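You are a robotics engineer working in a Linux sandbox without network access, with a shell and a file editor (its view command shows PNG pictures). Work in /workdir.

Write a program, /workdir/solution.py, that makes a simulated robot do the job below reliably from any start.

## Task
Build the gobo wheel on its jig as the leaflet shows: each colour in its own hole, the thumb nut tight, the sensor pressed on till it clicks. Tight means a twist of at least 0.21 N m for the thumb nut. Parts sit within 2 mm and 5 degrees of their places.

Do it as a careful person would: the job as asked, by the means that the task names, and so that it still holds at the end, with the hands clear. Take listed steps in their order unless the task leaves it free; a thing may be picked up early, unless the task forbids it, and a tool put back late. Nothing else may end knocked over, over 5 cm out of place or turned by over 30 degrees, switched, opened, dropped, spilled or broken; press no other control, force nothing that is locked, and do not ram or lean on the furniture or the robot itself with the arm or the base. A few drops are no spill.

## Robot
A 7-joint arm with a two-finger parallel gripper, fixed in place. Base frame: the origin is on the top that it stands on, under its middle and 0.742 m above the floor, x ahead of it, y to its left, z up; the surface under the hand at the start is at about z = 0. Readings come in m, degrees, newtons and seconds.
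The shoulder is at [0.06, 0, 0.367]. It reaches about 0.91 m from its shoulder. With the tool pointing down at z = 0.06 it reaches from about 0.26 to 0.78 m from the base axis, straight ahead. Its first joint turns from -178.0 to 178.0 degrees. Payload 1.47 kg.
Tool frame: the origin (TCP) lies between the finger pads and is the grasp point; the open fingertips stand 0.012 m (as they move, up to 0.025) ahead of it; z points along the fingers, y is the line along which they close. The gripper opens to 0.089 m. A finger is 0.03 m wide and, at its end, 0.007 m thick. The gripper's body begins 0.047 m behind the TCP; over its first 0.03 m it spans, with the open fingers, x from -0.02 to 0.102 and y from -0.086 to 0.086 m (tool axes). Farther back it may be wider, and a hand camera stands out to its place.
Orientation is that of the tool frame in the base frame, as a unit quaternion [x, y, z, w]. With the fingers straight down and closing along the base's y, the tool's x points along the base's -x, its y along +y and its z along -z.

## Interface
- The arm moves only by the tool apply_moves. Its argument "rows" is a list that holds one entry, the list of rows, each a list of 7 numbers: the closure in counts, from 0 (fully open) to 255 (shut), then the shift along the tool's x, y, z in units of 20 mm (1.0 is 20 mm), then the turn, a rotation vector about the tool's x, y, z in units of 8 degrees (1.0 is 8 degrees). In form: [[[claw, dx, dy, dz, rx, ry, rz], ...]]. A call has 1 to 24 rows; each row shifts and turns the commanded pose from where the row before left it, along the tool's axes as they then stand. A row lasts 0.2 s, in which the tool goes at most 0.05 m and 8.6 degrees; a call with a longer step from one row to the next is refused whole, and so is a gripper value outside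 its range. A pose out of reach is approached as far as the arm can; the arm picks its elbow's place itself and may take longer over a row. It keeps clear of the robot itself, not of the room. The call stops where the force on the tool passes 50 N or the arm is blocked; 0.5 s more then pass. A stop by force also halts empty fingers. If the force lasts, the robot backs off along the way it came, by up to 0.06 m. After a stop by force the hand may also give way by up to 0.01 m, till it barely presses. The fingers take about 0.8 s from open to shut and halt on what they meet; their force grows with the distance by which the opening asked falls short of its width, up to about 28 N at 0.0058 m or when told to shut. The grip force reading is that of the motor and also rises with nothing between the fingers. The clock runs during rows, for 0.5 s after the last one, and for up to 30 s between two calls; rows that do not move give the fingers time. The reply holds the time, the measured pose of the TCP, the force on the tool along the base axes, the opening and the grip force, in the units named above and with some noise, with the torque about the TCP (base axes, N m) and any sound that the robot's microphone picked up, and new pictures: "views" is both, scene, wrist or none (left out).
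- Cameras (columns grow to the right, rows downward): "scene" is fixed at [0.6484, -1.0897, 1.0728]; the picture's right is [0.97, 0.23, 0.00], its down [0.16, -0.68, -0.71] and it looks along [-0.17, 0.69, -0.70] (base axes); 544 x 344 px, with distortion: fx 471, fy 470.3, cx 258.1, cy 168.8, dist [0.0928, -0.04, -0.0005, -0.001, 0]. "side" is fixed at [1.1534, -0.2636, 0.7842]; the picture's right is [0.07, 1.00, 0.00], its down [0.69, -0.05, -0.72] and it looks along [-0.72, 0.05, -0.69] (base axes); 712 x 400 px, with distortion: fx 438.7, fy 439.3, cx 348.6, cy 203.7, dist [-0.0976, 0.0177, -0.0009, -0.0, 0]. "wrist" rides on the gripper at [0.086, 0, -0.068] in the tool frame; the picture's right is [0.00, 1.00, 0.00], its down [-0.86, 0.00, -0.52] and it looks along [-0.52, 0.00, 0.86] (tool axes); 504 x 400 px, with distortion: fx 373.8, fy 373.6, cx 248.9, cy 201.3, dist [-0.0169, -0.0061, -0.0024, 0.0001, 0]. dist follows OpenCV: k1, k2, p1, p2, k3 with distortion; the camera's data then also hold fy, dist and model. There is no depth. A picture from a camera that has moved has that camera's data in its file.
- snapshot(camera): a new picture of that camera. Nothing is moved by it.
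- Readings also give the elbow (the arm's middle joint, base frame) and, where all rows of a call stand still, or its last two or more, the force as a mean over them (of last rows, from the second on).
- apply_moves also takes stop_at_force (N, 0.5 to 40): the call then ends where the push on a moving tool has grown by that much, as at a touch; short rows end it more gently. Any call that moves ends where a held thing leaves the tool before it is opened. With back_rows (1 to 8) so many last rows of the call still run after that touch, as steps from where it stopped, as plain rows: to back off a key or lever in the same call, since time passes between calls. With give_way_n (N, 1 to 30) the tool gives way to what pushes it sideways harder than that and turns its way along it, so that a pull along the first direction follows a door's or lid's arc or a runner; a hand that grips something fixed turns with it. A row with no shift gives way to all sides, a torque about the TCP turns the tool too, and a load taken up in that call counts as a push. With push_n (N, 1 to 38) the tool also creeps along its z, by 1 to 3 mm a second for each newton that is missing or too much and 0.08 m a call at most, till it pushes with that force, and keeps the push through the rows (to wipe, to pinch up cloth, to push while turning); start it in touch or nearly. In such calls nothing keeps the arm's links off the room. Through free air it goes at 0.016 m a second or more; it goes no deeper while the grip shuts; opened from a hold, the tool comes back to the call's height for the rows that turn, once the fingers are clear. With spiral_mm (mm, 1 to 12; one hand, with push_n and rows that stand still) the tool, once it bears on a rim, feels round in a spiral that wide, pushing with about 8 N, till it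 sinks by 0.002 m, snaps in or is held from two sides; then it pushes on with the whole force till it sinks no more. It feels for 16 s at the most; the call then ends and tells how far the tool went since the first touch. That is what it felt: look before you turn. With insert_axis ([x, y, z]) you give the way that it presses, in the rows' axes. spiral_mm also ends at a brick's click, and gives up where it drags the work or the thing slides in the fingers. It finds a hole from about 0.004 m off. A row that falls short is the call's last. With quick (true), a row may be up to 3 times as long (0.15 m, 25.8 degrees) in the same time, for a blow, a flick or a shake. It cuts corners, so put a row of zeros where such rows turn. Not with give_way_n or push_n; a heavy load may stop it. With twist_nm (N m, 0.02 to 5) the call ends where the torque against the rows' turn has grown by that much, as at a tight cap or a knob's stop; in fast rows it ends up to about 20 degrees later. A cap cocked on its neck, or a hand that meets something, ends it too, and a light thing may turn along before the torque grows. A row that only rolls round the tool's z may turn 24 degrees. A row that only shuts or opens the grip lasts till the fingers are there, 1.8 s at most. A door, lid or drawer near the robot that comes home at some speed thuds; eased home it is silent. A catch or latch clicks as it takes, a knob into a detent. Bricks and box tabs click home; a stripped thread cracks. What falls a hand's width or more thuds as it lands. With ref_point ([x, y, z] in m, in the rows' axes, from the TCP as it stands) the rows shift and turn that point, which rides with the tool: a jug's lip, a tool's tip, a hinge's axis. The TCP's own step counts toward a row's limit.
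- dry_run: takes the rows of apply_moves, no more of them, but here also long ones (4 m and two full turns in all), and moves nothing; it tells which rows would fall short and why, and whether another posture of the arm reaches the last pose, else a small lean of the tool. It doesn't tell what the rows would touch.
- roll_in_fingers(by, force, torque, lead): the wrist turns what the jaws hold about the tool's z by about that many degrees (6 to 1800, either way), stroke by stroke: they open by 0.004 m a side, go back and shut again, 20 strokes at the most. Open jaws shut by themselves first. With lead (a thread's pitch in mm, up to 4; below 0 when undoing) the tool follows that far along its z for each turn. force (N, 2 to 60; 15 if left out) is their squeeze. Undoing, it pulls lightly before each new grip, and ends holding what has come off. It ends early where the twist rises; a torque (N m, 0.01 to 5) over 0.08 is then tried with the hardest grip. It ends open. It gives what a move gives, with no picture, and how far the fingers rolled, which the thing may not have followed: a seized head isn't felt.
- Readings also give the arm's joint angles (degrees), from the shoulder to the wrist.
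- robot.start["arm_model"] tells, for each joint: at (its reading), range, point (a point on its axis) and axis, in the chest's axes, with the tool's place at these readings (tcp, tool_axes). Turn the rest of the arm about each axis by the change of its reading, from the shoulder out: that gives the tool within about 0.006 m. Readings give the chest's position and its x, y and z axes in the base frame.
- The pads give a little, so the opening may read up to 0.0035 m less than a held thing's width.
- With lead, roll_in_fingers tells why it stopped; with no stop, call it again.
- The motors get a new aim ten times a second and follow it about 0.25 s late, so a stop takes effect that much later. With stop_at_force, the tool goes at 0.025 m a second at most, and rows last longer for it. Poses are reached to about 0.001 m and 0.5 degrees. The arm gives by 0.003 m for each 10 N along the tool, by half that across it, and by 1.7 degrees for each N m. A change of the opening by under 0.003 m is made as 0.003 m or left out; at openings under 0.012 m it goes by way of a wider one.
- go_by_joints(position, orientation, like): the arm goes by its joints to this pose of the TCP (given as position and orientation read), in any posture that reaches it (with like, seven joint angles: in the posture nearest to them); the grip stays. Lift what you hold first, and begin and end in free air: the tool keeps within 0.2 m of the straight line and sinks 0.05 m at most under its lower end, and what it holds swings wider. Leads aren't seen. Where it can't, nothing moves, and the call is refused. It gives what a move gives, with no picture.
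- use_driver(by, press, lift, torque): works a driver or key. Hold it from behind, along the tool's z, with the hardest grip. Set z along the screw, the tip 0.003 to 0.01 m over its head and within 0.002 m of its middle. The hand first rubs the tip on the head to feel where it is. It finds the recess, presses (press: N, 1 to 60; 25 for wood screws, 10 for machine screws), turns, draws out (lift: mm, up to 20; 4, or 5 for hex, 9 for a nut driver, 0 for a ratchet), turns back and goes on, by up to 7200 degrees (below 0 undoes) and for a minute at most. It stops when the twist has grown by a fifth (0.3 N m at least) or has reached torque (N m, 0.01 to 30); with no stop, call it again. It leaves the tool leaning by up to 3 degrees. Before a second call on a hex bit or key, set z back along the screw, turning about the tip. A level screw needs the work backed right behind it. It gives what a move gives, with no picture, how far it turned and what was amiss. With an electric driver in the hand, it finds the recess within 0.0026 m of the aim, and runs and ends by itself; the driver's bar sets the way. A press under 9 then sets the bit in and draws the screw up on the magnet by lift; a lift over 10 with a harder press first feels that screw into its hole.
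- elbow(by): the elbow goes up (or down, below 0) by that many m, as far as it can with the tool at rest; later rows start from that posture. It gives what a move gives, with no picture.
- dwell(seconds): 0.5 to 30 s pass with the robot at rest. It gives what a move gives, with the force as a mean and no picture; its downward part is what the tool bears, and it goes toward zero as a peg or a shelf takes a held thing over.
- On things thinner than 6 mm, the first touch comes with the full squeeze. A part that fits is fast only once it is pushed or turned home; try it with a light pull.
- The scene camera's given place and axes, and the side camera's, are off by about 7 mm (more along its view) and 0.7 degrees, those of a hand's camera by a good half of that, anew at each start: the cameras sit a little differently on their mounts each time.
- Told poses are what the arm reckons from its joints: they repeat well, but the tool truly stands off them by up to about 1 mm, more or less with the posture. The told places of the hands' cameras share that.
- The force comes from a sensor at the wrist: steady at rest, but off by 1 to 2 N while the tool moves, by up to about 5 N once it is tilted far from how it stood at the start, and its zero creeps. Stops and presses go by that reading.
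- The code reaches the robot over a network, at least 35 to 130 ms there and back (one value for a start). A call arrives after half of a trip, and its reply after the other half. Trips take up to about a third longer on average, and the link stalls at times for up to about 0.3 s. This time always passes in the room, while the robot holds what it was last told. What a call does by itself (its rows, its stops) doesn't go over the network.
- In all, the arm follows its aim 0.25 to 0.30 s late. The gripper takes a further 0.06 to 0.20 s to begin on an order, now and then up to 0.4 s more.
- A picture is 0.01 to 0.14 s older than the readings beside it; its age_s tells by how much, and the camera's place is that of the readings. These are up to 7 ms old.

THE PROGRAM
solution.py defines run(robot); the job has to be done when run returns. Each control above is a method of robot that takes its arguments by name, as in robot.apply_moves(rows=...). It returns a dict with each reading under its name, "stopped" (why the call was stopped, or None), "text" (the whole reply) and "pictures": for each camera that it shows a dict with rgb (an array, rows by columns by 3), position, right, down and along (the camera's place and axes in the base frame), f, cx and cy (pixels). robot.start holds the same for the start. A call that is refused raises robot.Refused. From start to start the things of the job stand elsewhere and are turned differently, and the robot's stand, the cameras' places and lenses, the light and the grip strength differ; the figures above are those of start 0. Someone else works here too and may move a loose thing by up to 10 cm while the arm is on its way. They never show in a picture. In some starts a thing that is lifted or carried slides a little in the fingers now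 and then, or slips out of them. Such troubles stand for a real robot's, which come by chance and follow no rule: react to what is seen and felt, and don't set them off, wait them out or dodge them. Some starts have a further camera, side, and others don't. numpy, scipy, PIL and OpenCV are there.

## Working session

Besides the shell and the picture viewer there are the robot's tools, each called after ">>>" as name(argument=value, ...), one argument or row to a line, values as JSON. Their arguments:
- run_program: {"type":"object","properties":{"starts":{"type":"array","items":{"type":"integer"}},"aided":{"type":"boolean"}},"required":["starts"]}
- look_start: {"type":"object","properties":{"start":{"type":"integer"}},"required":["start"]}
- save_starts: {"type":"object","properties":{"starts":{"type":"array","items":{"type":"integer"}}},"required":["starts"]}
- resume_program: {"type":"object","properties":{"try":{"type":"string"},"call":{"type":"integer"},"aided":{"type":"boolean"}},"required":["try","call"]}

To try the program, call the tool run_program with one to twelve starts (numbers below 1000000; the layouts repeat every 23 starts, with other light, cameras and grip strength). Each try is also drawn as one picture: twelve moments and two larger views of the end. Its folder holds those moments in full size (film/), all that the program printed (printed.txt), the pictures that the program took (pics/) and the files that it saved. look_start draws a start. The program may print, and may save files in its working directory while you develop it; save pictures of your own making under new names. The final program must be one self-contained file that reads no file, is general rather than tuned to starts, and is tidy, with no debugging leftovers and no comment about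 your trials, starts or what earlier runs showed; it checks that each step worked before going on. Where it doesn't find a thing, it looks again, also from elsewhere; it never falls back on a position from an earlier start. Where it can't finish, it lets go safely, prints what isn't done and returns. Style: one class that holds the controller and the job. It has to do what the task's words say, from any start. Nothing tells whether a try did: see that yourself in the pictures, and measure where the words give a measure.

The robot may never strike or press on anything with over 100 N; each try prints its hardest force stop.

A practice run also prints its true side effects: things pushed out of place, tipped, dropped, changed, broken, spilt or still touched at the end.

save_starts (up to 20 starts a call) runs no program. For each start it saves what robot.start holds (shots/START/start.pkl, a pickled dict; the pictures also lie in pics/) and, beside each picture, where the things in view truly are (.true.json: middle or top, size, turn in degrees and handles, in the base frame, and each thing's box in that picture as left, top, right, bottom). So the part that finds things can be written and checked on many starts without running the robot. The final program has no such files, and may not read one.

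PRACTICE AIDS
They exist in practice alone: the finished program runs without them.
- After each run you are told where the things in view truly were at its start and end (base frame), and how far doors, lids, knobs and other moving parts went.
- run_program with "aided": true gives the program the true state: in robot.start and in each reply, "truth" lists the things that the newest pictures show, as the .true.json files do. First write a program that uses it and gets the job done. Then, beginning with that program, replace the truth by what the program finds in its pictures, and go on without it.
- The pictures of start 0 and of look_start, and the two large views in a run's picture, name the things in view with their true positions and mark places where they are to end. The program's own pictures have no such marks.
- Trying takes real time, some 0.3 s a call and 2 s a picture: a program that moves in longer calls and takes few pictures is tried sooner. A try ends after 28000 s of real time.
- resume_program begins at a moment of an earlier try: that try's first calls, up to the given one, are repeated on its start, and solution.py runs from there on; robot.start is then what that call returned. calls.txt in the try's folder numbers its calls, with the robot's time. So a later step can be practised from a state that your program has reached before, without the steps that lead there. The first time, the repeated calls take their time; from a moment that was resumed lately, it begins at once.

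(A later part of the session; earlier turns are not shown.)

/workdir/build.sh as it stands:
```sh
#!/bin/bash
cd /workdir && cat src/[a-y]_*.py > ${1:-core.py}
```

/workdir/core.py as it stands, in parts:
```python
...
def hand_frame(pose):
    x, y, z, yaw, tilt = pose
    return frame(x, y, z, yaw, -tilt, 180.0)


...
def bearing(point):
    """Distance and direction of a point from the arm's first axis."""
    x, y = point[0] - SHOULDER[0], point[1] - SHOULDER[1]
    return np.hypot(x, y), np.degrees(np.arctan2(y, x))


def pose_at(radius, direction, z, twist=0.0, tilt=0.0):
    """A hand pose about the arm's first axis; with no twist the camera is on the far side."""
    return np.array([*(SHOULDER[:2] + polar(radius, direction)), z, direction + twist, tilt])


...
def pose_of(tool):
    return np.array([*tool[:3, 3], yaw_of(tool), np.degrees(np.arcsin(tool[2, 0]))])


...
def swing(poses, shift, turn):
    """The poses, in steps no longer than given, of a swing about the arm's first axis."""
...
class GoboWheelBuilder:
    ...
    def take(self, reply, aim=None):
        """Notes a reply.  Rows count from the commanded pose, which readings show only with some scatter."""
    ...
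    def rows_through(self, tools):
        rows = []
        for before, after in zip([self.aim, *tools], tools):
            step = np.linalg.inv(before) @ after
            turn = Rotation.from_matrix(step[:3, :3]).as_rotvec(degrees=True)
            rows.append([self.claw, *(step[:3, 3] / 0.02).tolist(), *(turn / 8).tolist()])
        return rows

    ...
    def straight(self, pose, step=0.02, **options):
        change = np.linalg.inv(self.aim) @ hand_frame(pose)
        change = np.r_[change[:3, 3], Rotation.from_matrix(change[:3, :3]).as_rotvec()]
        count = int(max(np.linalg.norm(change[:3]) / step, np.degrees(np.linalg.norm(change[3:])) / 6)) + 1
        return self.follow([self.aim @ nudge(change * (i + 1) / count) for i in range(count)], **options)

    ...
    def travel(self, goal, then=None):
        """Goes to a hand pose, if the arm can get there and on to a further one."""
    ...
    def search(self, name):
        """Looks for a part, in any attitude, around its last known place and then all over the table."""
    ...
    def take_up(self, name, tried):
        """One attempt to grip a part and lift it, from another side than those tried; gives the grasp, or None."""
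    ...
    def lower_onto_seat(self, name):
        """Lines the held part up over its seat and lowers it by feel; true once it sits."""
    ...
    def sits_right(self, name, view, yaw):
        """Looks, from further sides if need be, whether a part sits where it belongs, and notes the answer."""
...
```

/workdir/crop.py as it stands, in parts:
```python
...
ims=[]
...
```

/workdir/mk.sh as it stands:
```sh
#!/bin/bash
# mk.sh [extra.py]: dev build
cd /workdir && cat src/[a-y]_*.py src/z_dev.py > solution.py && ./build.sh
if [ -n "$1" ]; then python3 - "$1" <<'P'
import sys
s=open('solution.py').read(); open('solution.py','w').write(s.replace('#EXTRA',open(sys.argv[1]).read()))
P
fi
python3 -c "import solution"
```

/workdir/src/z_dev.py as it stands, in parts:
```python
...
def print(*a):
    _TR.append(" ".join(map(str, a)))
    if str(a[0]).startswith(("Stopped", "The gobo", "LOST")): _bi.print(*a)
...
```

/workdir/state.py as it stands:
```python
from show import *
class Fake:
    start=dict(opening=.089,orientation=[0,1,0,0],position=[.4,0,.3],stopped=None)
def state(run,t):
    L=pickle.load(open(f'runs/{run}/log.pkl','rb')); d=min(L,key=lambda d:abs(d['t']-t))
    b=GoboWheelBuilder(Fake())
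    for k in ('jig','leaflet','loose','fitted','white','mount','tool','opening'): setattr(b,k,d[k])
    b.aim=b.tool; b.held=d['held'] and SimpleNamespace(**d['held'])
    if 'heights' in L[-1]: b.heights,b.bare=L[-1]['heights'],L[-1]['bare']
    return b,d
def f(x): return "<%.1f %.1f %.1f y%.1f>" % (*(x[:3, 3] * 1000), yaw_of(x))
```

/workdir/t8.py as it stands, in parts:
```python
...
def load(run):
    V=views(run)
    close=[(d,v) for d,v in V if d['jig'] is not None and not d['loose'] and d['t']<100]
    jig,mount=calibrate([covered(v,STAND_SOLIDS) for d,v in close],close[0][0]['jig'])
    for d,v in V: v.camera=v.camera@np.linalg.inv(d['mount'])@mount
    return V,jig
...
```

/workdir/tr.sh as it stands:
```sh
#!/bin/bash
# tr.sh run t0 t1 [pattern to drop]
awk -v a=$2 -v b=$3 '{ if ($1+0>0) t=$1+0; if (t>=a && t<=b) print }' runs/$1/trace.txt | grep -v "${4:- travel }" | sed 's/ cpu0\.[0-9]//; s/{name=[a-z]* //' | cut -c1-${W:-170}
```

View /workdir/runs/016_start106/film.png

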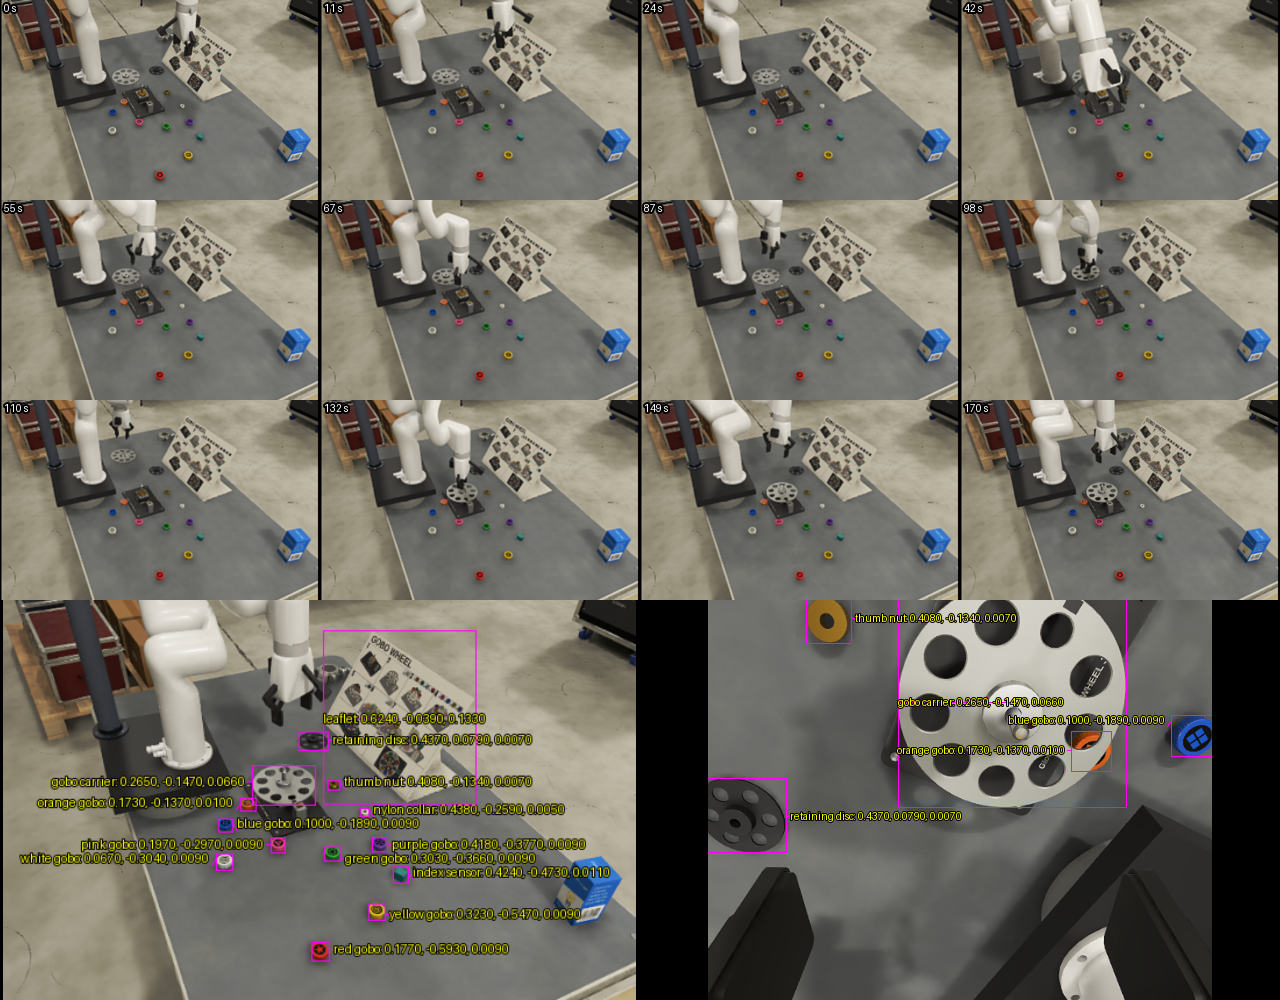

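```bash
cd /workdir; cat show.py; cat crop.py; cat > t18.py <<'E'
from state import *
import sys
run=sys.argv[1]; ims=[]
L=pickle.load(open(f'runs/{run}/log.pkl','rb'))
for t in map(float,sys.argv[2:]):
    d=min(L,key=lambda d:abs(d['t']-t)); 
    rgb=cv2.imdecode(d['pic']['rgb'],1); ims.append(cv2.resize(rgb[120:400,110:390],None,fx=2,fy=2,interpolation=cv2.INTER_CUBIC))
cv2.imwrite('v/a.png',np.hstack(ims)[...,::-1])
E
python3 t18.py 016_start107 733.2 742.3 773.3
```

```text
import sys,pickle
from t_common import *
def views(run):
    out=[]
    for d in pickle.load(open(f'runs/{run}/log.pkl','rb')):
        d['pic']['rgb']=cv2.imdecode(d['pic']['rgb'],1); v=make_view(d['pic']); v.camera=v.camera@d['mount']; v=covered(v,[moved(d['tool'],s) for s in finger_solids(d['opening'])],1); out.append((d,v))
    return out
def overlay(d,v):
    im=bgr(v)
    if d['jig'] is not None and 'carrier' not in d['fitted']: draw(v,moved(d['jig'],JIG_EDGES[:,:3]),im,(255,0,255))
    for n,p in d['loose'].items(): draw(v,moved(p,PARTS[n].edges[::2,:3]),im,(0,255,0))
    for n,p in d['fitted'].items(): draw(v,moved(p,PARTS[n].edges[::2,:3]),im,(255,255,0))
    if d['held']: draw(v,moved(d['tool']@d['held']['grip'],PARTS[d['held']['name']].edges[::2,:3]),im,(0,0,255))
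    cv2.putText(im,'%.0f'%d['t'],(3,18),0,.6,(0,0,255),2); return im
if __name__=='__main__':
    t0,t1=float(sys.argv[2]),float(sys.argv[3]); V=[x for x in views(sys.argv[1]) if t0<=x[0]['t']<=t1][:12]
    mont([overlay(*x) for x in V],'v/a.png',min(4,len(V)),float(sys.argv[4]) if len(sys.argv)>4 else .9)
from show import *
# crop.py scale run:t0:t1 ...   crops round the fingers
ims=[]
for a in sys.argv[2:]:
    run,t0,t1=a.split(':')
    for d,v in views(run):
        if float(t0)<=d['t']<=float(t1):
            k=float(sys.argv[1]); raw=bgr(v)[190:380,150:350]; raw=cv2.resize(raw,None,fx=k,fy=k,interpolation=cv2.INTER_CUBIC)
            if d['held']:
                for u in pixels(v,moved(d['tool']@d['held']['seen'],PARTS[d['held']['name']].edges[::2,:3])):
                    cv2.circle(raw,(int((u[0]-150+.5)*k),int((u[1]-190+.5)*k)),1,(0,0,255),-1)
            cv2.putText(raw,'%s %.0f'%(run[-2:],d['t']),(3,18),0,.6,(0,0,255),2); ims.append(raw)
mont(ims[:12],'v/a.png',4,1)
```

View /workdir/v/a.png

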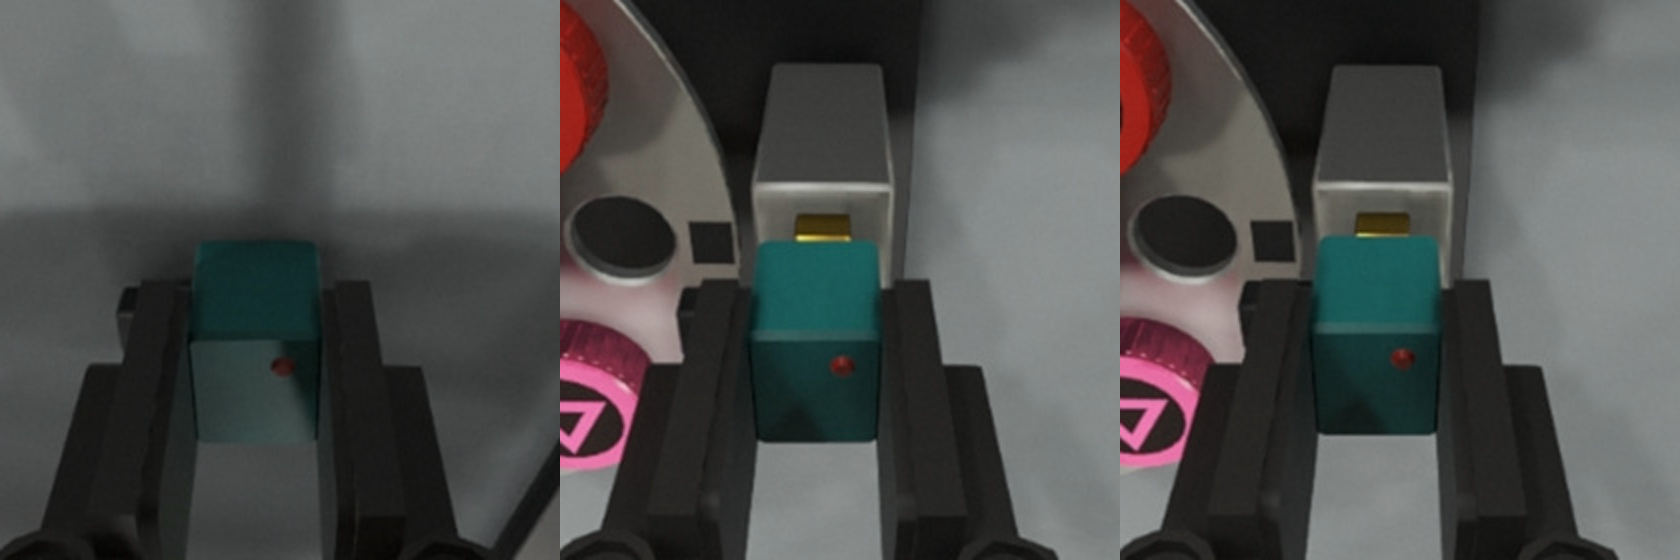

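```bash
cd /workdir; for r in runs/016_start*; do grep -B1 " check_grip" $r/trace.txt | grep HELD | tr -d '[]' | awk -v r=${r#runs/016_} '{ if ($3*$3+$5*$5>0.8 || $6>2.5 || $7<0.55) print r,$0 }'; done; echo; for r in runs/016_start*; do echo -n "${r#runs/016_} "; grep -c "set_aside" $r/trace.txt | tr '\n' ' ';  grep -c "lower_onto_seat.*False" $r/trace.txt | tr '\n' ' '; grep -c "take_up.*None" $r/trace.txt | tr '\n' ' '; grep -c " search " $r/trace.txt | tr '\n' ' '; grep -c "sits_right.*False" $r/trace.txt | tr '\n' ' '; grep -c "travel.*False" $r/trace.txt | tr '\n' ' ';  grep -c "unwind" $r/trace.txt | tr '\n' ' '; grep "STOPPED\|HEARD" $r/trace.txt | grep -v "twist at the wrist" | cut -c1-60 | tr '\n' ';'; echo; done
```

```text
start101    HELD collar -0.8005  0.1781  0.3253 0.6 0.53
start103    HELD collar  1.5423  0.1436 -0.6821 3.8 0.42
start104    HELD carrier -0.5181 -0.2212  0.4065 0.3 0.52
start104    HELD collar -0.2741 -0.2141  0.0504 1.6 0.49
start104    HELD collar -0.919  -0.0895  0.3564 2.5 0.50
start105    HELD collar -0.5345  0.2283 -0.1069 0.1 0.47
start106    HELD carrier  0.2686 -0.027   0.5611 0.2 0.48
start107    HELD collar  0.8069 -0.3102  0.1854 0.1 0.42
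start107    HELD collar  0.3174 -0.3359  0.3809 0.3 0.46
start107    HELD sensor  4.207  -0.0002  8.1628 32.0 0.96
start107    HELD sensor 2.3333 0.039  9.4664 31.6 0.87
start107    HELD sensor  2.8504 -0.0012  9.8192 31.6 0.96
start107    HELD sensor  0.7246 -0.0006 11.1385 31.7 0.97
start107    HELD sensor  2.5617 -0.0007  9.7867 31.9 0.96
start107    HELD sensor  2.4682 -0.0001  9.282  31.8 0.96
start108    HELD sensor  0.9313  0.0016 -0.1793 5.0 0.92
start109    HELD carrier -0.3538  0.1121  0.4177 0.2 0.45
start109    HELD carrier -0.2579 -0.0028  0.0681 0.2 0.46
start109    HELD collar  1.9561  0.0446 -1.27   3.4 0.55
start109    HELD sensor  1.2744 -0.001  -0.6055 5.0 0.93
start110    HELD collar -0.1233  0.015   0.2456 1.2 0.52
start110    HELD sensor  0.7184 -0.0007 -0.036  4.8 0.94
start111    HELD collar -0.4445 -0.1955 -0.1457 0.1 0.54

start100 6 6 0 0 0 0 1 
start101 2 0 0 0 0 0 1    STOPPED stopped in row 2: it sank and bears again, or is ;   HEARD snap 652.0;
start102 3 0 1 0 0 0 1    STOPPED stopped in row 2: it sank and bears again, or is ;   STOPPED stopped in row 2: it sank and bears again, or is ;   HEARD snap 712.0;
start103 2 0 0 0 0 0 1    HEARD snap 657.3;
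start104 4 0 0 0 0 0 1    STOPPED stopped in row 2: it sank and bears again, or is ;   HEARD snap 710.5;
start105 1 0 0 0 0 0 1    STOPPED stopped in row 2: it sank and bears again, or is ;   HEARD snap 677.0;
start106 1 0 0 0 0 0 1 
start107 7 6 3 1 0 0 1    STOPPED stopped in row 2: it sank and bears again, or is ;
start108 1 0 0 0 0 13 2    HEARD snap 676.3;
start109 4 2 0 2 0 76 4    HEARD thud 459.3;   STOPPED stopped in row 9: the held thing left the tool; t;   HEARD thud 855.9;   STOPPED stopped in row 10: the held thing left the tool; ;   HEARD snap 942.9;
start110 0 0 0 1 0 0 1    STOPPED stopped in row 2: it sank and bears again, or is ;   HEARD thud 342.9;   STOPPED stopped in row 8: the held thing left the tool; t;   HEARD snap 734.0;
start111 4 0 0 0 0 0 1    STOPPED stopped in row 2: it sank and bears again, or is ;   HEARD snap 690.8;
```

```bash
cd /workdir; for r in 101 102 104 105 107 110 111; do grep -B3 -A2 "it sank" runs/016_start$r/trace.txt | cut -c1-150 | sed "s/^/$r /" | head -7; done | head -24; echo; grep -v "travel.*True" runs/016_start109/trace.txt | awk '/travel.*False/{n++; next} {if(n){print "   [" n " travels failed]"; n=0} print}' | grep -B4 -A3 "travels failed\|lower_onto_seat.*False" | cut -c1-170 | head -90
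```

```text
101    HELD sensor [ 0.0903  0.0025 -0.613 ] 0.2 0.83
101  632.2 check_grip view -> True {name=sensor width=0.0195 grip=<0.7 0.0 38.3 y-90.0 t180.0> seen=<2.4 -0.0 36.8 y-90.2 t176.4>} o19.9 cpu0.0
101  634.4 feel (450.1 95.3 98.3 y132.6 t0.0 tw119) 4 -> True (450.8 95.2 105.6 y132.6 t-0.1 tw119) F[0.6, -0.6, 0.4] o19.9 foot5.3 cpu0.0
101    STOPPED stopped in row 2: it sank and bears again, or is held from two sides; the commanded pose is now the measured one 641.5
101  642.5 feel (450.8 94.4 98.3 y133.5 t0.7 tw120) 4 -> True (450.8 94.4 101.5 y133.4 t0.8 tw120) F[0.7, -0.1, 0.7] o19.9 foot1.2 cpu0.0
101  642.5 lower_onto_seat sensor -> True  cpu0.5
102    HELD collar [-0.1075  0.1166 -0.3745] 2.5 0.58
102  461.5 check_grip view -> True {name=collar width=0.0214 grip=<-0.5 -0.1 26.9 y-0.2 t179.9> seen=<-1.4 -0.1 27.6 y-0.2 t177.1>} o22.0 cpu0.0
102  464.3 feel (433.8 -114.9 110.9 y-12.1 t0.0 tw5) 4 -> True (434.0 -114.7 121.6 y-12.4 t0.1 tw5) F[-0.7, -0.2, 0.4] o22.0 foot7.7 cpu0.0
102    STOPPED stopped in row 2: it sank and bears again, or is held from two sides; the commanded pose is now the measured one 471.6
102  472.6 feel (432.4 -114.7 110.9 y-12.5 t1.1 tw5) 4 -> True (432.4 -114.8 113.7 y-12.6 t1.1 tw5) F[0.3, -0.3, 0.2] o22.0 foot-0.2 cpu0.0
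102  472.6 lower_onto_seat collar -> True  cpu0.4
102 --
104    HELD sensor [-0.6169  0.0018  0.0797] 0.9 0.60
104  686.2 check_grip view -> True {name=sensor width=0.0235 grip=<-0.1 0.0 32.3 y-0.0 t179.9> seen=<1.4 0.0 30.1 y0.2 t178.3>} o23.9 cpu0.0
104  688.4 feel (540.9 -147.9 92.3 y-41.0 t0.0 tw-24) 4 -> True (540.7 -147.8 99.8 y-40.7 t-0.1 tw-24) F[-0.5, 0.1, 1.3] o23.9 foot5.5 cpu0.0
104    STOPPED stopped in row 2: it sank and bears again, or is held from two sides; the commanded pose is now the measured one 697.8
104  698.9 feel (540.7 -146.9 92.3 y-41.9 t-0.5 tw-25) 4 -> True (540.6 -147.0 95.2 y-41.9 t-0.5 tw-25) F[-0.3, 0.3, 1.4] o23.9 foot0.9 cpu0.0
104  698.9 lower_onto_seat sensor -> True  cpu0.3
105    HELD sensor [ 0.4062 -0.0426 -0.1747] 0.5 0.78
105  656.4 check_grip view -> True {name=sensor width=0.0195 grip=<0.1 0.0 37.7 y-90.0 t179.8> seen=<0.7 0.0 36.4 y-90.0 t178.5>} o20.0 cpu0.0
105  658.7 feel (396.9 -176.7 97.7 y39.5 t0.0 tw67) 4 -> True (397.0 -176.7 105.2 y39.3 t-0.3 tw67) F[0.2, 0.7, 0.0] o20.0 foot5.5 cpu0.0
105    STOPPED stopped in row 2: it sank and bears again, or is held from two sides; the commanded pose is now the measured one 665.1
105  666.2 feel (396.3 -177.4 97.7 y40.1 t0.3 tw68) 4 -> True (396.4 -177.6 101.1 y40.1 t0.4 tw68) F[0.2, 0.5, 0.7] o20.0 foot1.4 cpu0.0

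   HELD red [ 1.4242  0.0655 -1.1351] 1.0 0.64
 301.0 note_grip red 0.0320 <314.3 -229.7 0.0 y0.0 t0.0> -> True {name=red width=0.0320 grip=<-0.6 -0.0 33.4 y-39.8 t179.7> seen=<0.8 0.0 32.3 y-39.8 t178.8>} o32.4 cpu0.
 302.3 take_up red [320.0000] -> {pose=(314.2 -229.9 33.4 y320.0 t0.0 tw2) width=0.0320 opening=0.0480 direct=True cost=0.0006}  cpu1.2
   WAY 4 0.115
   [1 travels failed]
   WAY 4 0.115
   HELD red [ 0.3049 -0.2727 -0.6487] 0.2 0.82
 307.4 check_grip view -> True {name=red width=0.0320 grip=<-0.6 -0.0 33.4 y-39.8 t179.7> seen=<0.8 0.0 32.3 y-39.8 t178.8>} o32.4 cpu0.0
--
   HELD pink [ 1.407   0.0481 -1.0825] 1.1 0.73
 328.4 note_grip pink 0.0320 <346.3 -300.9 0.0 y0.0 t0.0> -> True {name=pink width=0.0320 grip=<-0.1 -0.2 33.8 y-50.1 t179.9> seen=<1.4 -0.2 32.7 y-50.1 t179.0>} o32.0 cp
 329.7 take_up pink [310.0000] -> {pose=(346.3 -300.8 33.4 y310.0 t0.0 tw-4) width=0.0320 opening=0.0480 direct=True cost=0.0016}  cpu1.4
   WAY 4 0.160
   [1 travels failed]
   WAY 4 0.130
   [1 travels failed]
   WAY 4 0.160
   [1 travels failed]
   WAY 4 0.130
   HELD pink [ 0.0679 -0.0484 -0.3152] 0.1 0.76
 334.4 check_grip view -> True {name=pink width=0.0320 grip=<-0.1 -0.2 33.8 y-50.1 t179.9> seen=<1.4 -0.2 32.7 y-50.1 t179.0>} o32.0 cpu0.0
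--
   HELD yellow [ 1.2168 -0.0069 -0.8508] 1.3 0.82
 387.5 note_grip yellow 0.0320 <457.7 112.3 0.0 y0.0 t0.0> -> True {name=yellow width=0.0320 grip=<-0.3 -0.3 33.7 y20.0 t179.8> seen=<0.9 -0.3 32.8 y20.0 t178.6>} o32.8 c
 388.8 take_up yellow [20.0000] -> {pose=(458.1 112.3 33.4 y20.0 t0.0 tw4) width=0.0320 opening=0.0480 direct=True cost=0.0022}  cpu1.4
   WAY 4 0.130
   [1 travels failed]
   WAY 4 0.130
   [1 travels failed]
   WAY 4 0.130
   [1 travels failed]
   WAY 4 0.130
   [1 travels failed]
   WAY 4 0.130
   [1 travels failed]
   WAY 4 0.130
   [1 travels failed]
   WAY 4 0.130
   [1 travels failed]
   WAY 4 0.130
   [1 travels failed]
   WAY 4 0.130
   [1 travels failed]
   WAY 4 0.115
   [1 travels failed]
   WAY 4 0.130
   [1 travels failed]
   WAY 4 0.130
   [1 travels failed]
   WAY 2 0.450
 395.1 unwind -> None  cpu0.0
   WAY 2 0.450
   [1 travels failed]
   WAY 2 0.450
   [1 travels failed]
   WAY 2 0.450
   [1 travels failed]
   WAY 2 0.450
   [1 travels failed]
   WAY 2 0.450
   [1 travels failed]
   WAY 2 0.450
   [1 travels failed]
   WAY 2 0.450
   [1 travels failed]
   WAY 2 0.450
   [1 travels failed]
   WAY 2 0.450
   [1 travels failed]
   WAY 2 0.450
   [1 travels failed]
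   WAY 2 0.450
   [1 travels failed]
   WAY 2 0.450
   [1 travels failed]
 395.1 lower_onto_seat yellow -> False  cpu3.2
   WAY 2 0.450
 403.5 feel (560.3 99.8 21.8 y11.3 t0.0 tw0) 4 -> True (560.7 99.3 33.7 y11.1 t0.1 tw-0) F[-0.8, 0.5, 0.1] o32.8 foot-56.0 cpu0.0
 406.0 let_go -> <560.4 99.5 -0.0 y-8.9 t0.2>  cpu0.0
--
   HELD yellow [ 1.3471  0.0261 -0.9941] 1.2 0.84
 419.1 note_grip yellow 0.0320 <560.5 99.5 0.0 y0.0 t0.0> -> True {name=yellow width=0.0320 grip=<-0.4 -0.1 32.7 y10.1 t179.7> seen=<0.9 -0.1 31.7 y10.1 t178.6>} o32.8 cp
 420.5 take_up yellow [10.0000] -> {pose=(560.7 99.6 33.4 y10.0 t0.0 tw-1) width=0.0320 opening=0.0480 direct=True cost=0.0002}  cpu1.4
   WAY 4 0.115
   [1 travels failed]
   WAY 4 0.115
   [1 travels failed]
   WAY 4 0.115
   [1 travels failed]
   WAY 4 0.115
```

```bash
cd /workdir; W=200 ./tr.sh 016_start109 376 404 "WAY" | cut -c1-170| grep travel | sed -n '1,6p;14,20p;28,30p'; W=200 ./tr.sh 016_start109 420 470 "WAY" | grep -v "travel.*False" | cut -c1-170 | head -24; grep -n " 38[89]\| 395" runs/016_start109/calls.txt | sed -n '1,3p;14,18p'; echo; grep "travel.*False" runs/016_start108/trace.txt | head -3 | cut -c1-170; grep -A8 "unwind" runs/016_start108/trace.txt | tail -8 | cut -c1-170
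```

```text
 376.4 travel (457.5 112.6 153.4 y20.0 t0.0 tw4) (457.5 112.6 33.4 y20.0 t0.0 tw4) -> True q[45, 37, -41, 107, -148, -49, 148]
 380.9 travel (458.1 112.3 69.4 y20.0 t0.0 tw4) (458.1 112.3 33.4 y20.0 t0.0 tw4) -> True q[40, 46, -35, 107, -140, -40, 141]
 388.8 travel (593.5 -239.4 106.7 y-60.0 t-0.0 tw-36) (593.5 -239.4 89.7 y-60.0 t-0.0 tw-36) -> False q[38, 46, -34, 107, -141, -39, 142]
 388.8 travel (593.6 -239.3 106.7 y-40.0 t-0.0 tw-16) (593.6 -239.3 89.7 y-40.0 t-0.0 tw-16) -> False q[38, 46, -34, 107, -141, -39, 142]
 388.8 travel (593.4 -239.4 106.7 y-70.0 t-0.0 tw-46) (593.4 -239.4 89.7 y-70.0 t-0.0 tw-46) -> False q[38, 46, -34, 107, -141, -39, 142]
 388.8 travel (593.5 -239.4 106.7 y-50.0 t-0.0 tw-26) (593.5 -239.4 89.7 y-50.0 t-0.0 tw-26) -> False q[38, 46, -34, 107, -141, -39, 142]
 388.8 travel (593.3 -239.3 106.7 y-90.0 t-0.0 tw-66) (593.3 -239.3 89.7 y-90.0 t-0.0 tw-66) -> False q[38, 46, -34, 107, -141, -39, 142]
 395.1 travel (493.1 122.3 450.0 y15.8 t10.0 tw0) -> True q[57, 28, -68, 74, -150, -84, 158]
 395.1 travel (593.5 -239.4 106.7 y-60.0 t-0.0 tw-36) (593.5 -239.4 89.7 y-60.0 t-0.0 tw-36) -> False q[57, 28, -68, 74, -150, -84, 158]
 395.1 travel (593.6 -239.3 106.7 y-40.0 t-0.0 tw-16) (593.6 -239.3 89.7 y-40.0 t-0.0 tw-16) -> False q[57, 28, -68, 74, -150, -84, 158]
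 395.1 travel (593.4 -239.4 106.7 y-70.0 t-0.0 tw-46) (593.4 -239.4 89.7 y-70.0 t-0.0 tw-46) -> False q[57, 28, -68, 74, -150, -84, 158]
 395.1 travel (593.5 -239.4 106.7 y-50.0 t-0.0 tw-26) (593.5 -239.4 89.7 y-50.0 t-0.0 tw-26) -> False q[57, 28, -68, 74, -150, -84, 158]
 395.1 travel (593.5 -238.6 106.7 y120.0 t-0.0 tw144) (593.5 -238.6 89.7 y120.0 t-0.0 tw144) -> False q[57, 28, -68, 74, -150, -84, 158]
 400.8 travel (560.3 99.8 63.8 y11.3 t0.0 tw0) (560.3 99.8 33.8 y11.3 t0.0 tw0) -> True q[34, 66, -44, 77, -131, -57, 149]
 420.5 take_up yellow [10.0000] -> {pose=(560.7 99.6 33.4 y10.0 t0.0 tw-1) width=0.0320 opening=0.0480 direct=True cost=0.0002}  cpu1.4
 426.2 travel (501.4 87.5 450.0 y11.2 t10.0 tw0) -> True q[51, 27, -65, 74, -152, -84, 159]
 426.2 unwind -> None 
 426.2 lower_onto_seat yellow -> False  cpu2.7
 432.1 travel (560.5 80.0 62.8 y9.1 t0.0 tw0) (560.5 80.0 32.8 y9.1 t0.0 tw0) -> True q[32, 65, -44, 78, -131, -56, 148]
 434.6 feel (560.5 80.0 20.8 y9.1 t0.0 tw0) 4 -> True (561.0 80.6 32.8 y8.9 t0.2 tw-0) F[-0.5, 0.5, 0.5] o32.8 foot-55.9
 437.3 let_go -> <560.7 80.7 0.1 y-1.2 t0.6> 
 437.3 set_aside -> None 
 437.3 fit_part yellow -> None  cpu4.4
 438.8 travel (560.7 80.7 153.4 y8.8 t0.0 tw-0) (560.7 80.7 33.4 y8.8 t0.0 tw-0) -> True q[35, 58, -50, 78, -134, -66, 150]
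 439.6 find_parts [view] -> {'yellow'} 
 444.6 travel (560.8 81.1 69.4 y10.0 t0.0 tw1) (560.8 81.1 33.4 y10.0 t0.0 tw1) -> True q[21, 59, -22, 75, -156, -51, 164]
   locate yellow [-0.2408 -0.0218] 0.0 0.91
 449.3 feel (560.5 81.1 33.4 y10.0 t0.0 tw1) -> False (560.8 81.4 33.7 y10.3 t0.2 tw1) F[-0.5, 0.2, -0.4] o48.4
   locate yellow [-1.0138  0.3096] 0.0 0.79
   HELD yellow [ 1.6268  0.0203 -1.4105] 0.9 0.81
 451.6 note_grip yellow 0.0320 <560.5 81.1 0.0 y0.0 t0.0> -> True width=0.0320 grip=<-1.2 -0.1 34.5 y10.2 t179.8> seen=<0.5 -0.1 33.1 y10.2 t179.2>} o32.8
 453.8 take_up yellow [10.0000] -> {pose=(560.8 81.1 33.4 y10.0 t0.0 tw1) width=0.0320 opening=0.0480 direct=True cost=0.0001}  cpu1.3
   HEARD thud 459.3
   STOPPED stopped in row 9: the held thing left the tool; the commanded pose is now the measured one 459.3
LOST yellow 459.3 [0.5147, 0.0742, 0.3778]
 463.0 travel (504.1 72.4 450.0 y9.3 t10.0 tw0) -> True q[47, 26, -61, 74, -154, -83, 161]
 468.9 unwind -> None 
262:262 388.8 s apply_moves
263:263 389.2 s dry_run
264:264 389.5 s dry_run

  68.6 travel (222.9 250.4 218.7 y-36.8 t15.0 tw-94) (222.9 250.4 218.7 y-36.8 t15.0 tw-94) -> False q[175, 38, -119, 154, 22, 49, 76] cpu0.0
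  98.3 travel (19.3 296.2 150.9 y87.4 t0.0 tw-10) (19.3 296.2 30.9 y87.4 t0.0 tw-10) -> False q[175, 28, -113, 162, 44, 38, -32] cpu0.0
  98.3 travel (19.3 296.2 150.9 y77.4 t0.0 tw-20) (19.3 296.2 30.9 y77.4 t0.0 tw-20) -> False q[175, 28, -113, 162, 44, 38, -32] cpu0.0
 109.5 travel (19.3 296.2 150.9 y87.4 t0.0 tw-10) (19.3 296.2 30.9 y87.4 t0.0 tw-10) -> True q[74, -12, 26, 163, 11, 28, 3] cpu0.0
 110.3 find_parts [view] -> {'carrier'}  cpu1.4
 115.1 travel (19.9 295.5 66.9 y87.5 t0.0 tw-10) (19.9 295.5 30.9 y87.5 t0.0 tw-10) -> True q[74, 12, 17, 162, -26, 8, 29] cpu0.0
   locate carrier [-0.2345 -0.0598] -0.4 0.75
 119.1 feel (19.6 295.5 30.9 y87.1 t0.0 tw-11) -> False (19.4 295.7 30.6 y86.9 t-0.2 tw-11) F[0.0, 0.0, -0.2] o54.7 cpu0.0
   locate carrier [-0.2287  0.0974] -0.2 0.60
   HELD carrier [ 0.1961  0.1367 -0.8524] 0.5 0.70
 121.7 note_grip carrier 0.0386 <19.6 295.5 0.0 y7.1 t0.0> -> True {name=carrier width=0.0386 grip=<-0.3 0.0 30.9 y80.0 t180.0> seen=<-0.1 0.2 30.0 y80.0 t179.5>} o39.5 c
```

```bash
cd /workdir; cat > flips.py <<'E'
import re,sys,glob
for f in sorted(glob.glob(f'runs/{sys.argv[1]}*/trace.txt')):
    prev=None;pl=''
    for l in open(f):
        m=re.search(r'True q(\[.*\])',l)
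        if m:
            q=eval(m.group(1)); s=abs(q[4])>90
            if prev is not None and s!=prev: print(f[5:18],pl[:150].rstrip(),'\n             ',l[:150].rstrip())
            prev=s;pl=l
E
python3 flips.py 01; cat kin.py | head -40; cat dev.py | head -30
```

```text
013_start7/tr  461.8 travel (292.1 78.4 133.6 y90.0 t32.0 tw71) (292.1 142.0 31.9 y90.0 t32.0 tw59) -> True q[26, -15, -28, 172, 52, 33, -138] cpu0.1 
               469.1 travel (292.5 122.6 62.4 y90.0 t32.0 tw62) (292.5 141.6 31.9 y90.0 t32.0 tw59) -> True q[36, 12, -21, 162, 95, 35, -168] cpu0.5
013_start7/tr  469.1 travel (292.5 122.6 62.4 y90.0 t32.0 tw62) (292.5 141.6 31.9 y90.0 t32.0 tw59) -> True q[36, 12, -21, 162, 95, 35, -168] cpu0.5 
               494.2 travel (436.0 78.6 61.4 y11.9 t31.9 tw0) (436.0 78.6 31.4 y11.9 t31.9 tw0) -> True q[7, 34, 5, 162, 3, -47, -4] cpu0.5
015_start13/t 1479.0 travel (524.6 -32.4 57.6 y-4.8 t55.0 tw-1) (524.6 -32.4 27.6 y-4.8 t55.0 tw-1) -> True q[-47, 72, 40, 144, 3, -78, -46] cpu0.0 
              1487.6 travel (532.8 -104.9 259.6 y-94.8 t0.0 tw-82) (532.8 -104.9 259.6 y-94.8 t0.0 tw-82) -> True q[-50, 59, 78, 82, 122, -83, -59] cpu0.0
015_start13/t 1498.0 travel (508.4 -38.0 450.0 y-4.8 t10.0 tw0) -> True q[-47, 29, 70, 75, 149, -84, -157] cpu0.0 
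              1506.4 travel (543.7 25.1 259.6 y85.2 t0.0 tw82) (543.7 25.1 259.6 y85.2 t0.0 tw82) -> True q[2, 7, 1, 120, 0, 53, -82] cpu0.0
015_start13/t 1558.6 travel (392.8 -171.7 113.9 y-142.8 t0.1 tw-116) (392.8 -171.7 99.9 y-142.8 t0.1 tw-116) -> True q[-4, 10, -22, 149, 9, 22, 109] cpu0.2 
              1565.5 travel (514.7 -63.2 73.4 y-7.1 t30.0 tw1) (514.7 -63.2 43.4 y-7.1 t30.0 tw1) -> True q[-39, 30, 24, 130, -146, 9, 131] cpu0.5
015_start13/t 1565.5 travel (514.7 -63.2 73.4 y-7.1 t30.0 tw1) (514.7 -63.2 43.4 y-7.1 t30.0 tw1) -> True q[-39, 30, 24, 130, -146, 9, 131] cpu0.5 
              1573.3 travel (540.4 -59.8 157.8 y-5.7 t0.0 tw1) (540.4 -59.8 37.8 y-5.7 t0.0 tw1) -> True q[-68, 37, 64, 122, -45, 49, 30] cpu0.0
015_start13/t 1589.6 travel (393.7 -173.8 112.8 y-141.1 t-0.1 tw-114) (393.7 -173.8 98.8 y-141.1 t-0.1 tw-114) -> True q[-43, 10, 14, 149, -6, 22, 118] cpu0.2 
              1596.5 travel (515.7 -61.1 74.5 y-7.1 t30.0 tw1) (515.7 -61.1 44.5 y-7.1 t30.0 tw1) -> True q[-50, 33, 34, 132, -139, 13, 119] cpu0.5
015_start13/t 1596.5 travel (515.7 -61.1 74.5 y-7.1 t30.0 tw1) (515.7 -61.1 44.5 y-7.1 t30.0 tw1) -> True q[-50, 33, 34, 132, -139, 13, 119] cpu0.5 
              1603.8 travel (540.7 -60.9 157.8 y-7.0 t0.0 tw0) (540.7 -60.9 37.8 y-7.0 t0.0 tw0) -> True q[-68, 39, 65, 122, -47, 51, 32] cpu0.0
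015_start13/t 1620.3 travel (393.2 -174.2 114.1 y-140.2 t0.0 tw-113) (393.2 -174.2 100.1 y-140.2 t0.0 tw-113) -> True q[-27, 9, 0, 149, 0, 22, 112] cpu0.2 
              1627.0 travel (516.0 -60.8 78.1 y-7.1 t30.0 tw0) (516.0 -60.8 48.1 y-7.1 t30.0 tw0) -> True q[-44, 31, 28, 131, -142, 10, 125] cpu0.5
015_start13/t 1627.0 travel (516.0 -60.8 78.1 y-7.1 t30.0 tw0) (516.0 -60.8 48.1 y-7.1 t30.0 tw0) -> True q[-44, 31, 28, 131, -142, 10, 125] cpu0.5 
              1634.8 travel (540.1 -60.1 157.8 y-8.1 t0.0 tw-1) (540.1 -60.1 37.8 y-8.1 t0.0 tw-1) -> True q[-68, 38, 64, 122, -47, 50, 33] cpu0.0
015_start13/t 1651.3 travel (394.5 -173.3 113.0 y-140.6 t0.2 tw-113) (394.5 -173.3 99.0 y-140.6 t0.2 tw-113) -> True q[-22, 10, -5, 148, 2, 23, 112] cpu0.2 
              1658.2 travel (515.3 -60.7 74.3 y-7.1 t29.0 tw0) (515.3 -60.7 44.3 y-7.1 t29.0 tw0) -> True q[-42, 31, 27, 130, -138, 9, 122] cpu0.5
015_start13/t 1658.2 travel (515.3 -60.7 74.3 y-7.1 t29.0 tw0) (515.3 -60.7 44.3 y-7.1 t29.0 tw0) -> True q[-42, 31, 27, 130, -138, 9, 122] cpu0.5 
              1666.0 travel (540.4 -59.7 157.8 y-7.9 t0.0 tw-1) (540.4 -59.7 37.8 y-7.9 t0.0 tw-1) -> True q[-67, 37, 64, 122, -45, 50, 32] cpu0.0
015_start13/t 1682.8 travel (394.1 -173.9 113.3 y-140.7 t0.0 tw-113) (394.1 -173.9 99.3 y-140.7 t0.0 tw-113) -> True q[-47, 10, 18, 148, -8, 22, 119] cpu0.2 
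              1689.8 travel (515.6 -61.0 72.8 y-7.1 t29.0 tw1) (515.6 -61.0 42.8 y-7.1 t29.0 tw1) -> True q[-50, 33, 33, 132, -136, 12, 116] cpu0.5
016_start105/  358.0 travel (505.6 -276.5 106.2 y59.6 t0.0 tw91) (505.6 -276.5 89.2 y59.6 t0.0 tw91) -> True q[110, -39, -140, 113, -38, 42, -65] cpu0.7 
               370.2 travel (401.9 -214.6 206.5 y-32.1 t31.0 tw0) (401.9 -214.6 206.5 y-32.1 t31.0 tw0) -> True q[119, 6, -135, 154, 91, -4, -75] cpu0.1
016_start105/  370.2 travel (401.9 -214.6 206.5 y-32.1 t31.0 tw0) (401.9 -214.6 206.5 y-32.1 t31.0 tw0) -> True q[119, 6, -135, 154, 91, -4, -75] cpu0.1 
               377.9 travel (456.1 -248.8 128.9 y249.5 t0.0 tw-78) (456.1 -248.8 88.9 y249.5 t0.0 tw-78) -> True q[28, 40, -62, 125, 51, 47, 43] cpu0.2
016_start107/  803.4 travel (410.2 235.5 114.6 y-86.7 t0.0 tw-121) (410.2 235.5 100.6 y-86.7 t0.0 tw-121) -> True q[24, 15, 10, 139, -6, 26, 126] cpu0.2 
               810.4 travel (480.9 420.9 69.8 y45.0 t32.0 tw0) (480.9 420.9 39.8 y45.0 t32.0 tw0) -> True q[27, 45, 11, 105, -116, 1, 104] cpu0.6
016_start107/  810.4 travel (480.9 420.9 69.8 y45.0 t32.0 tw0) (480.9 420.9 39.8 y45.0 t32.0 tw0) -> True q[27, 45, 11, 105, -116, 1, 104] cpu0.6 
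               818.7 travel (499.3 440.5 157.8 y44.8 t0.0 tw-0) (499.3 440.5 37.8 y44.8 t0.0 tw-0) -> True q[10, 53, 48, 85, -42, 62, 23] cpu0.0
016_start107/  867.9 travel (410.3 235.6 113.9 y-86.7 t-0.3 tw-121) (410.3 235.6 99.9 y-86.7 t-0.3 tw-121) -> True q[23, 16, 10, 139, -6, 25, 125] cpu0.2 
               875.0 travel (481.3 421.3 69.1 y45.0 t32.0 tw-0) (481.3 421.3 39.1 y45.0 t32.0 tw-0) -> True q[28, 45, 10, 104, -116, 1, 104] cpu0.6
016_start107/  875.0 travel (481.3 421.3 69.1 y45.0 t32.0 tw-0) (481.3 421.3 39.1 y45.0 t32.0 tw-0) -> True q[28, 45, 10, 104, -116, 1, 104] cpu0.6 
               882.4 travel (499.7 440.1 157.8 y44.8 t0.0 tw-0) (499.7 440.1 37.8 y44.8 t0.0 tw-0) -> True q[16, 48, 39, 86, -34, 58, 19] cpu0.0
016_start107/  898.7 travel (410.2 235.5 114.0 y-86.7 t0.0 tw-121) (410.2 235.5 100.0 y-86.7 t0.0 tw-121) -> True q[12, 16, 21, 139, -13, 26, 131] cpu0.2 
               905.8 travel (481.6 421.6 68.9 y45.0 t32.0 tw-0) (481.6 421.6 38.9 y45.0 t32.0 tw-0) -> True q[22, 46, 17, 106, -112, 5, 97] cpu0.6
016_start109/   88.7 travel (705.1 -358.7 68.7 y-33.5 t12.0 tw-4) (711.3 -362.8 33.5 y-33.5 t12.0 tw-4) -> True q[-35, 67, 10, 59, -15, 42, 12] cpu0.0 
               105.9 travel (260.1 300.2 63.8 y56.3 t12.0 tw-0) (260.1 300.2 33.8 y56.3 t12.0 tw-0) -> True q[37, 21, 4, 147, -91, -2, 76] cpu0.7
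016_start109/  105.9 travel (260.1 300.2 63.8 y56.3 t12.0 tw-0) (260.1 300.2 33.8 y56.3 t12.0 tw-0) -> True q[37, 21, 4, 147, -91, -2, 76] cpu0.7 
               113.0 travel (259.1 299.2 150.9 y76.4 t0.0 tw20) (259.1 299.2 30.9 y76.4 t0.0 tw20) -> True q[-14, -2, 71, 152, 3, 29, -22] cpu0.0
016_start109/  280.2 travel (503.5 -233.5 152.7 y-93.8 t31.0 tw-66) (503.5 -233.5 152.7 y-93.8 t31.0 tw-66) -> True q[-8, 20, -11, 126, -50, 35, 117] cpu0.1 
               286.5 travel (445.3 -319.9 152.7 y26.3 t31.0 tw66) (445.3 -319.9 152.7 y26.3 t31.0 tw66) -> True q[-71, 45, 19, 92, -155, -44, 78] cpu0.0
016_start109/  463.0 travel (504.1 72.4 450.0 y9.3 t10.0 tw0) -> True q[47, 26, -61, 74, -154, -83, 161] cpu0.0 
               472.1 travel (525.2 9.9 259.6 y-80.7 t0.0 tw-82) (525.2 9.9 259.6 y-80.7 t0.0 tw-82) -> True q[1, 4, 0, 124, 0, 52, 82] cpu0.0
import numpy as np, pickle
from scipy.spatial.transform import Rotation as Rot
class Kin:
    def __init__(s, st):
        m=st['arm_model']; s.at=np.array(m['at']); s.rng=np.array(m['range'])
        s.pt=np.array(m['point'])+np.array(st['chest position']); s.ax=np.array(m['axis']); s.ax/=np.linalg.norm(s.ax,axis=1)[:,None]
        s.tcp=np.array(m['tcp'])+np.array(st['chest position']); s.R=np.array(m['tool_axes']).T
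    def fk(s,q):
        R=np.eye(3); t=np.zeros(3); P=[];A=[]
        for i in range(7):
            P.append(R@s.pt[i]+t); A.append(R@s.ax[i])
            r=Rot.from_rotvec(s.ax[i]*np.radians(q[i]-s.at[i])).as_matrix()
            t=t+R@(s.pt[i]-r@s.pt[i]); R=R@r
        return R@s.tcp+t,R@s.R,np.array(P),np.array(A)
import json,pickle,numpy as np
from scipy.spatial.transform import Rotation as R
def truth(s):
    t={}
    for c in ['scene','side','wrist']:
        try:
            for x in json.load(open(f'shots/{s}/pics/000_{c}.true.json'))['things']: t[x['name']]=x
        except FileNotFoundError: pass
    return t
def start(s): return pickle.load(open(f'shots/{s}/start.pkl','rb'))
import cv2
def proj(pic,P):
    P=np.asarray(P,float); d=P-pic['position']
    z=d@pic['along']; x=d@pic['right']/z; y=d@pic['down']/z
    k1,k2,p1,p2,k3=pic.get('dist',np.zeros(5)); r2=x*x+y*y; g=1+k1*r2+k2*r2*r2+k3*r2**3
    return np.stack([pic['f']*(x*g+2*p1*x*y+p2*(r2+2*x*x))+pic['cx'],pic.get('fy',pic['f'])*(y*g+p1*(r2+2*y*y)+2*p2*x*y)+pic['cy']],-1)
def warp(pic,o,ex,ey,us,vs):
    U,V=np.meshgrid(us,vs); P=np.array(o)+U[...,None]*np.array(ex)+V[...,None]*np.array(ey)
    m=proj(pic,P).astype(np.float32)
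    return cv2.remap(pic['rgb'],m[...,0],m[...,1],cv2.INTER_CUBIC)
def gridwarp(pic,o,ex,ey,u0,u1,v0,v1,res=0.0002,step=10):
    us=np.arange(u0,u1,res); vs=np.arange(v1,v0,-res)
    im=warp(pic,o,ex,ey,us,vs)[...,::-1].copy()
    ov=im.copy()
    for u in range(int(np.ceil(u0*1000/step))*step,int(u1*1000),step):
        x=int(round((u/1000-u0)/res)); cv2.line(ov,(x,0),(x,len(vs)),(0,255,0),1); cv2.putText(im,str(u),(x+1,10),0,.35,(0,0,255))
    for v in range(int(np.ceil(v0*1000/step))*step,int(v1*1000),step):
        y=int(round((v1-v/1000)/res)); cv2.line(ov,(0,y),(len(us),y),(0,255,0),1); cv2.putText(im,str(v),(1,y-1),0,.35,(0,0,255))
    return cv2.addWeighted(im,.75,ov,.25,0)
def survey(s): return pickle.load(open(f'runs/{"009" if s<12 else "010"}_start{s}/survey.pkl','rb'))
```

```bash
cd /workdir; sed -n 272,282p runs/016_start109/calls.txt; ./tr.sh 016_start109 262 292 | cut -c1-150; cat > x_exp.py <<'E'
def _main(b):
    r=b.robot; b.claw=255; P=_bi.print
    P(b.reply['joint angles'], b.reply['position'], b.opening)
    def gbj(goal,like):
        try:
            b.take(r.go_by_joints(position=goal[:3].tolist(), orientation=Rotation.from_matrix(hand_frame(goal)[:3,:3]).as_quat().tolist(), like=like)); P('ok',b.reply['joint angles'],b.reply['time_s'],b.opening); return True
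        except r.Refused as e: P('refused',e)
    cur=pose_of(b.aim); d=bearing(cur)[1]
    goal=np.array([.5935,-.2394,.1067,-40,0])
    P(r.dry_run(rows=[b.rows_through([hand_frame(p) for p in swing([cur,goal],.15,30)])])['text'][:700])
    gbj(cur,[d,-10,0,100,0,70,0])
    for tilt in (30,50,70):
        g=pose_at(0.45+0.247*(np.sin(np.radians(tilt))-np.sin(np.radians(10))),d,0.45+0.247*(np.cos(np.radians(10))-np.cos(np.radians(tilt))),tilt=tilt)
        b.straight(g); P(tilt,b.reply['joint angles'])
        if gbj(g,[d,-10,0,100,0,80-tilt,0]): break
E
./mk.sh x_exp.py
```

```text
272 391.7 s dry_run
273 392.0 s dry_run
274 392.3 s dry_run
275 392.4 s dry_run
276 395.1 s apply_moves
277 395.3 s dry_run
278 395.4 s dry_run
279 395.5 s dry_run
280 395.7 s dry_run
281 395.8 s dry_run
282 395.9 s dry_run
 273.1 feel (495.3 -288.8 87.1 y-29.3 t0.7 tw4) 4 -> True (495.6 -288.7 89.2 y-28.9 t0.4 tw5) F[-1.1, 0.5, 1.1] o32.8 foot-0.9
 273.1 lower_onto_seat white -> True  cpu2.3
 276.1 let_go -> <495.2 -288.4 55.1 y81.1 t0.4> 
 277.0 follow_carrier view -> None <-0.0 0.0 58.0 y3.9 t0.0>
   locate white [-3.5     5.0598] -81.1 0.76
 282.4 follow_carrier view -> None <0.2 -0.4 58.0 y3.6 t0.0>
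   locate white [-3.0327  4.5186] -81.1 0.84
 287.4 follow_carrier view -> None <-0.1 0.6 58.0 y-1.9 t0.0>
   locate white [0.3743 0.4565] -81.1 0.78
 287.4 sits_right white view 81.0985 -> True 
 287.4 fit_part white -> None  cpu8.6
 291.2 find_parts [view] -> {'pink', 'purple', 'red'} 
```

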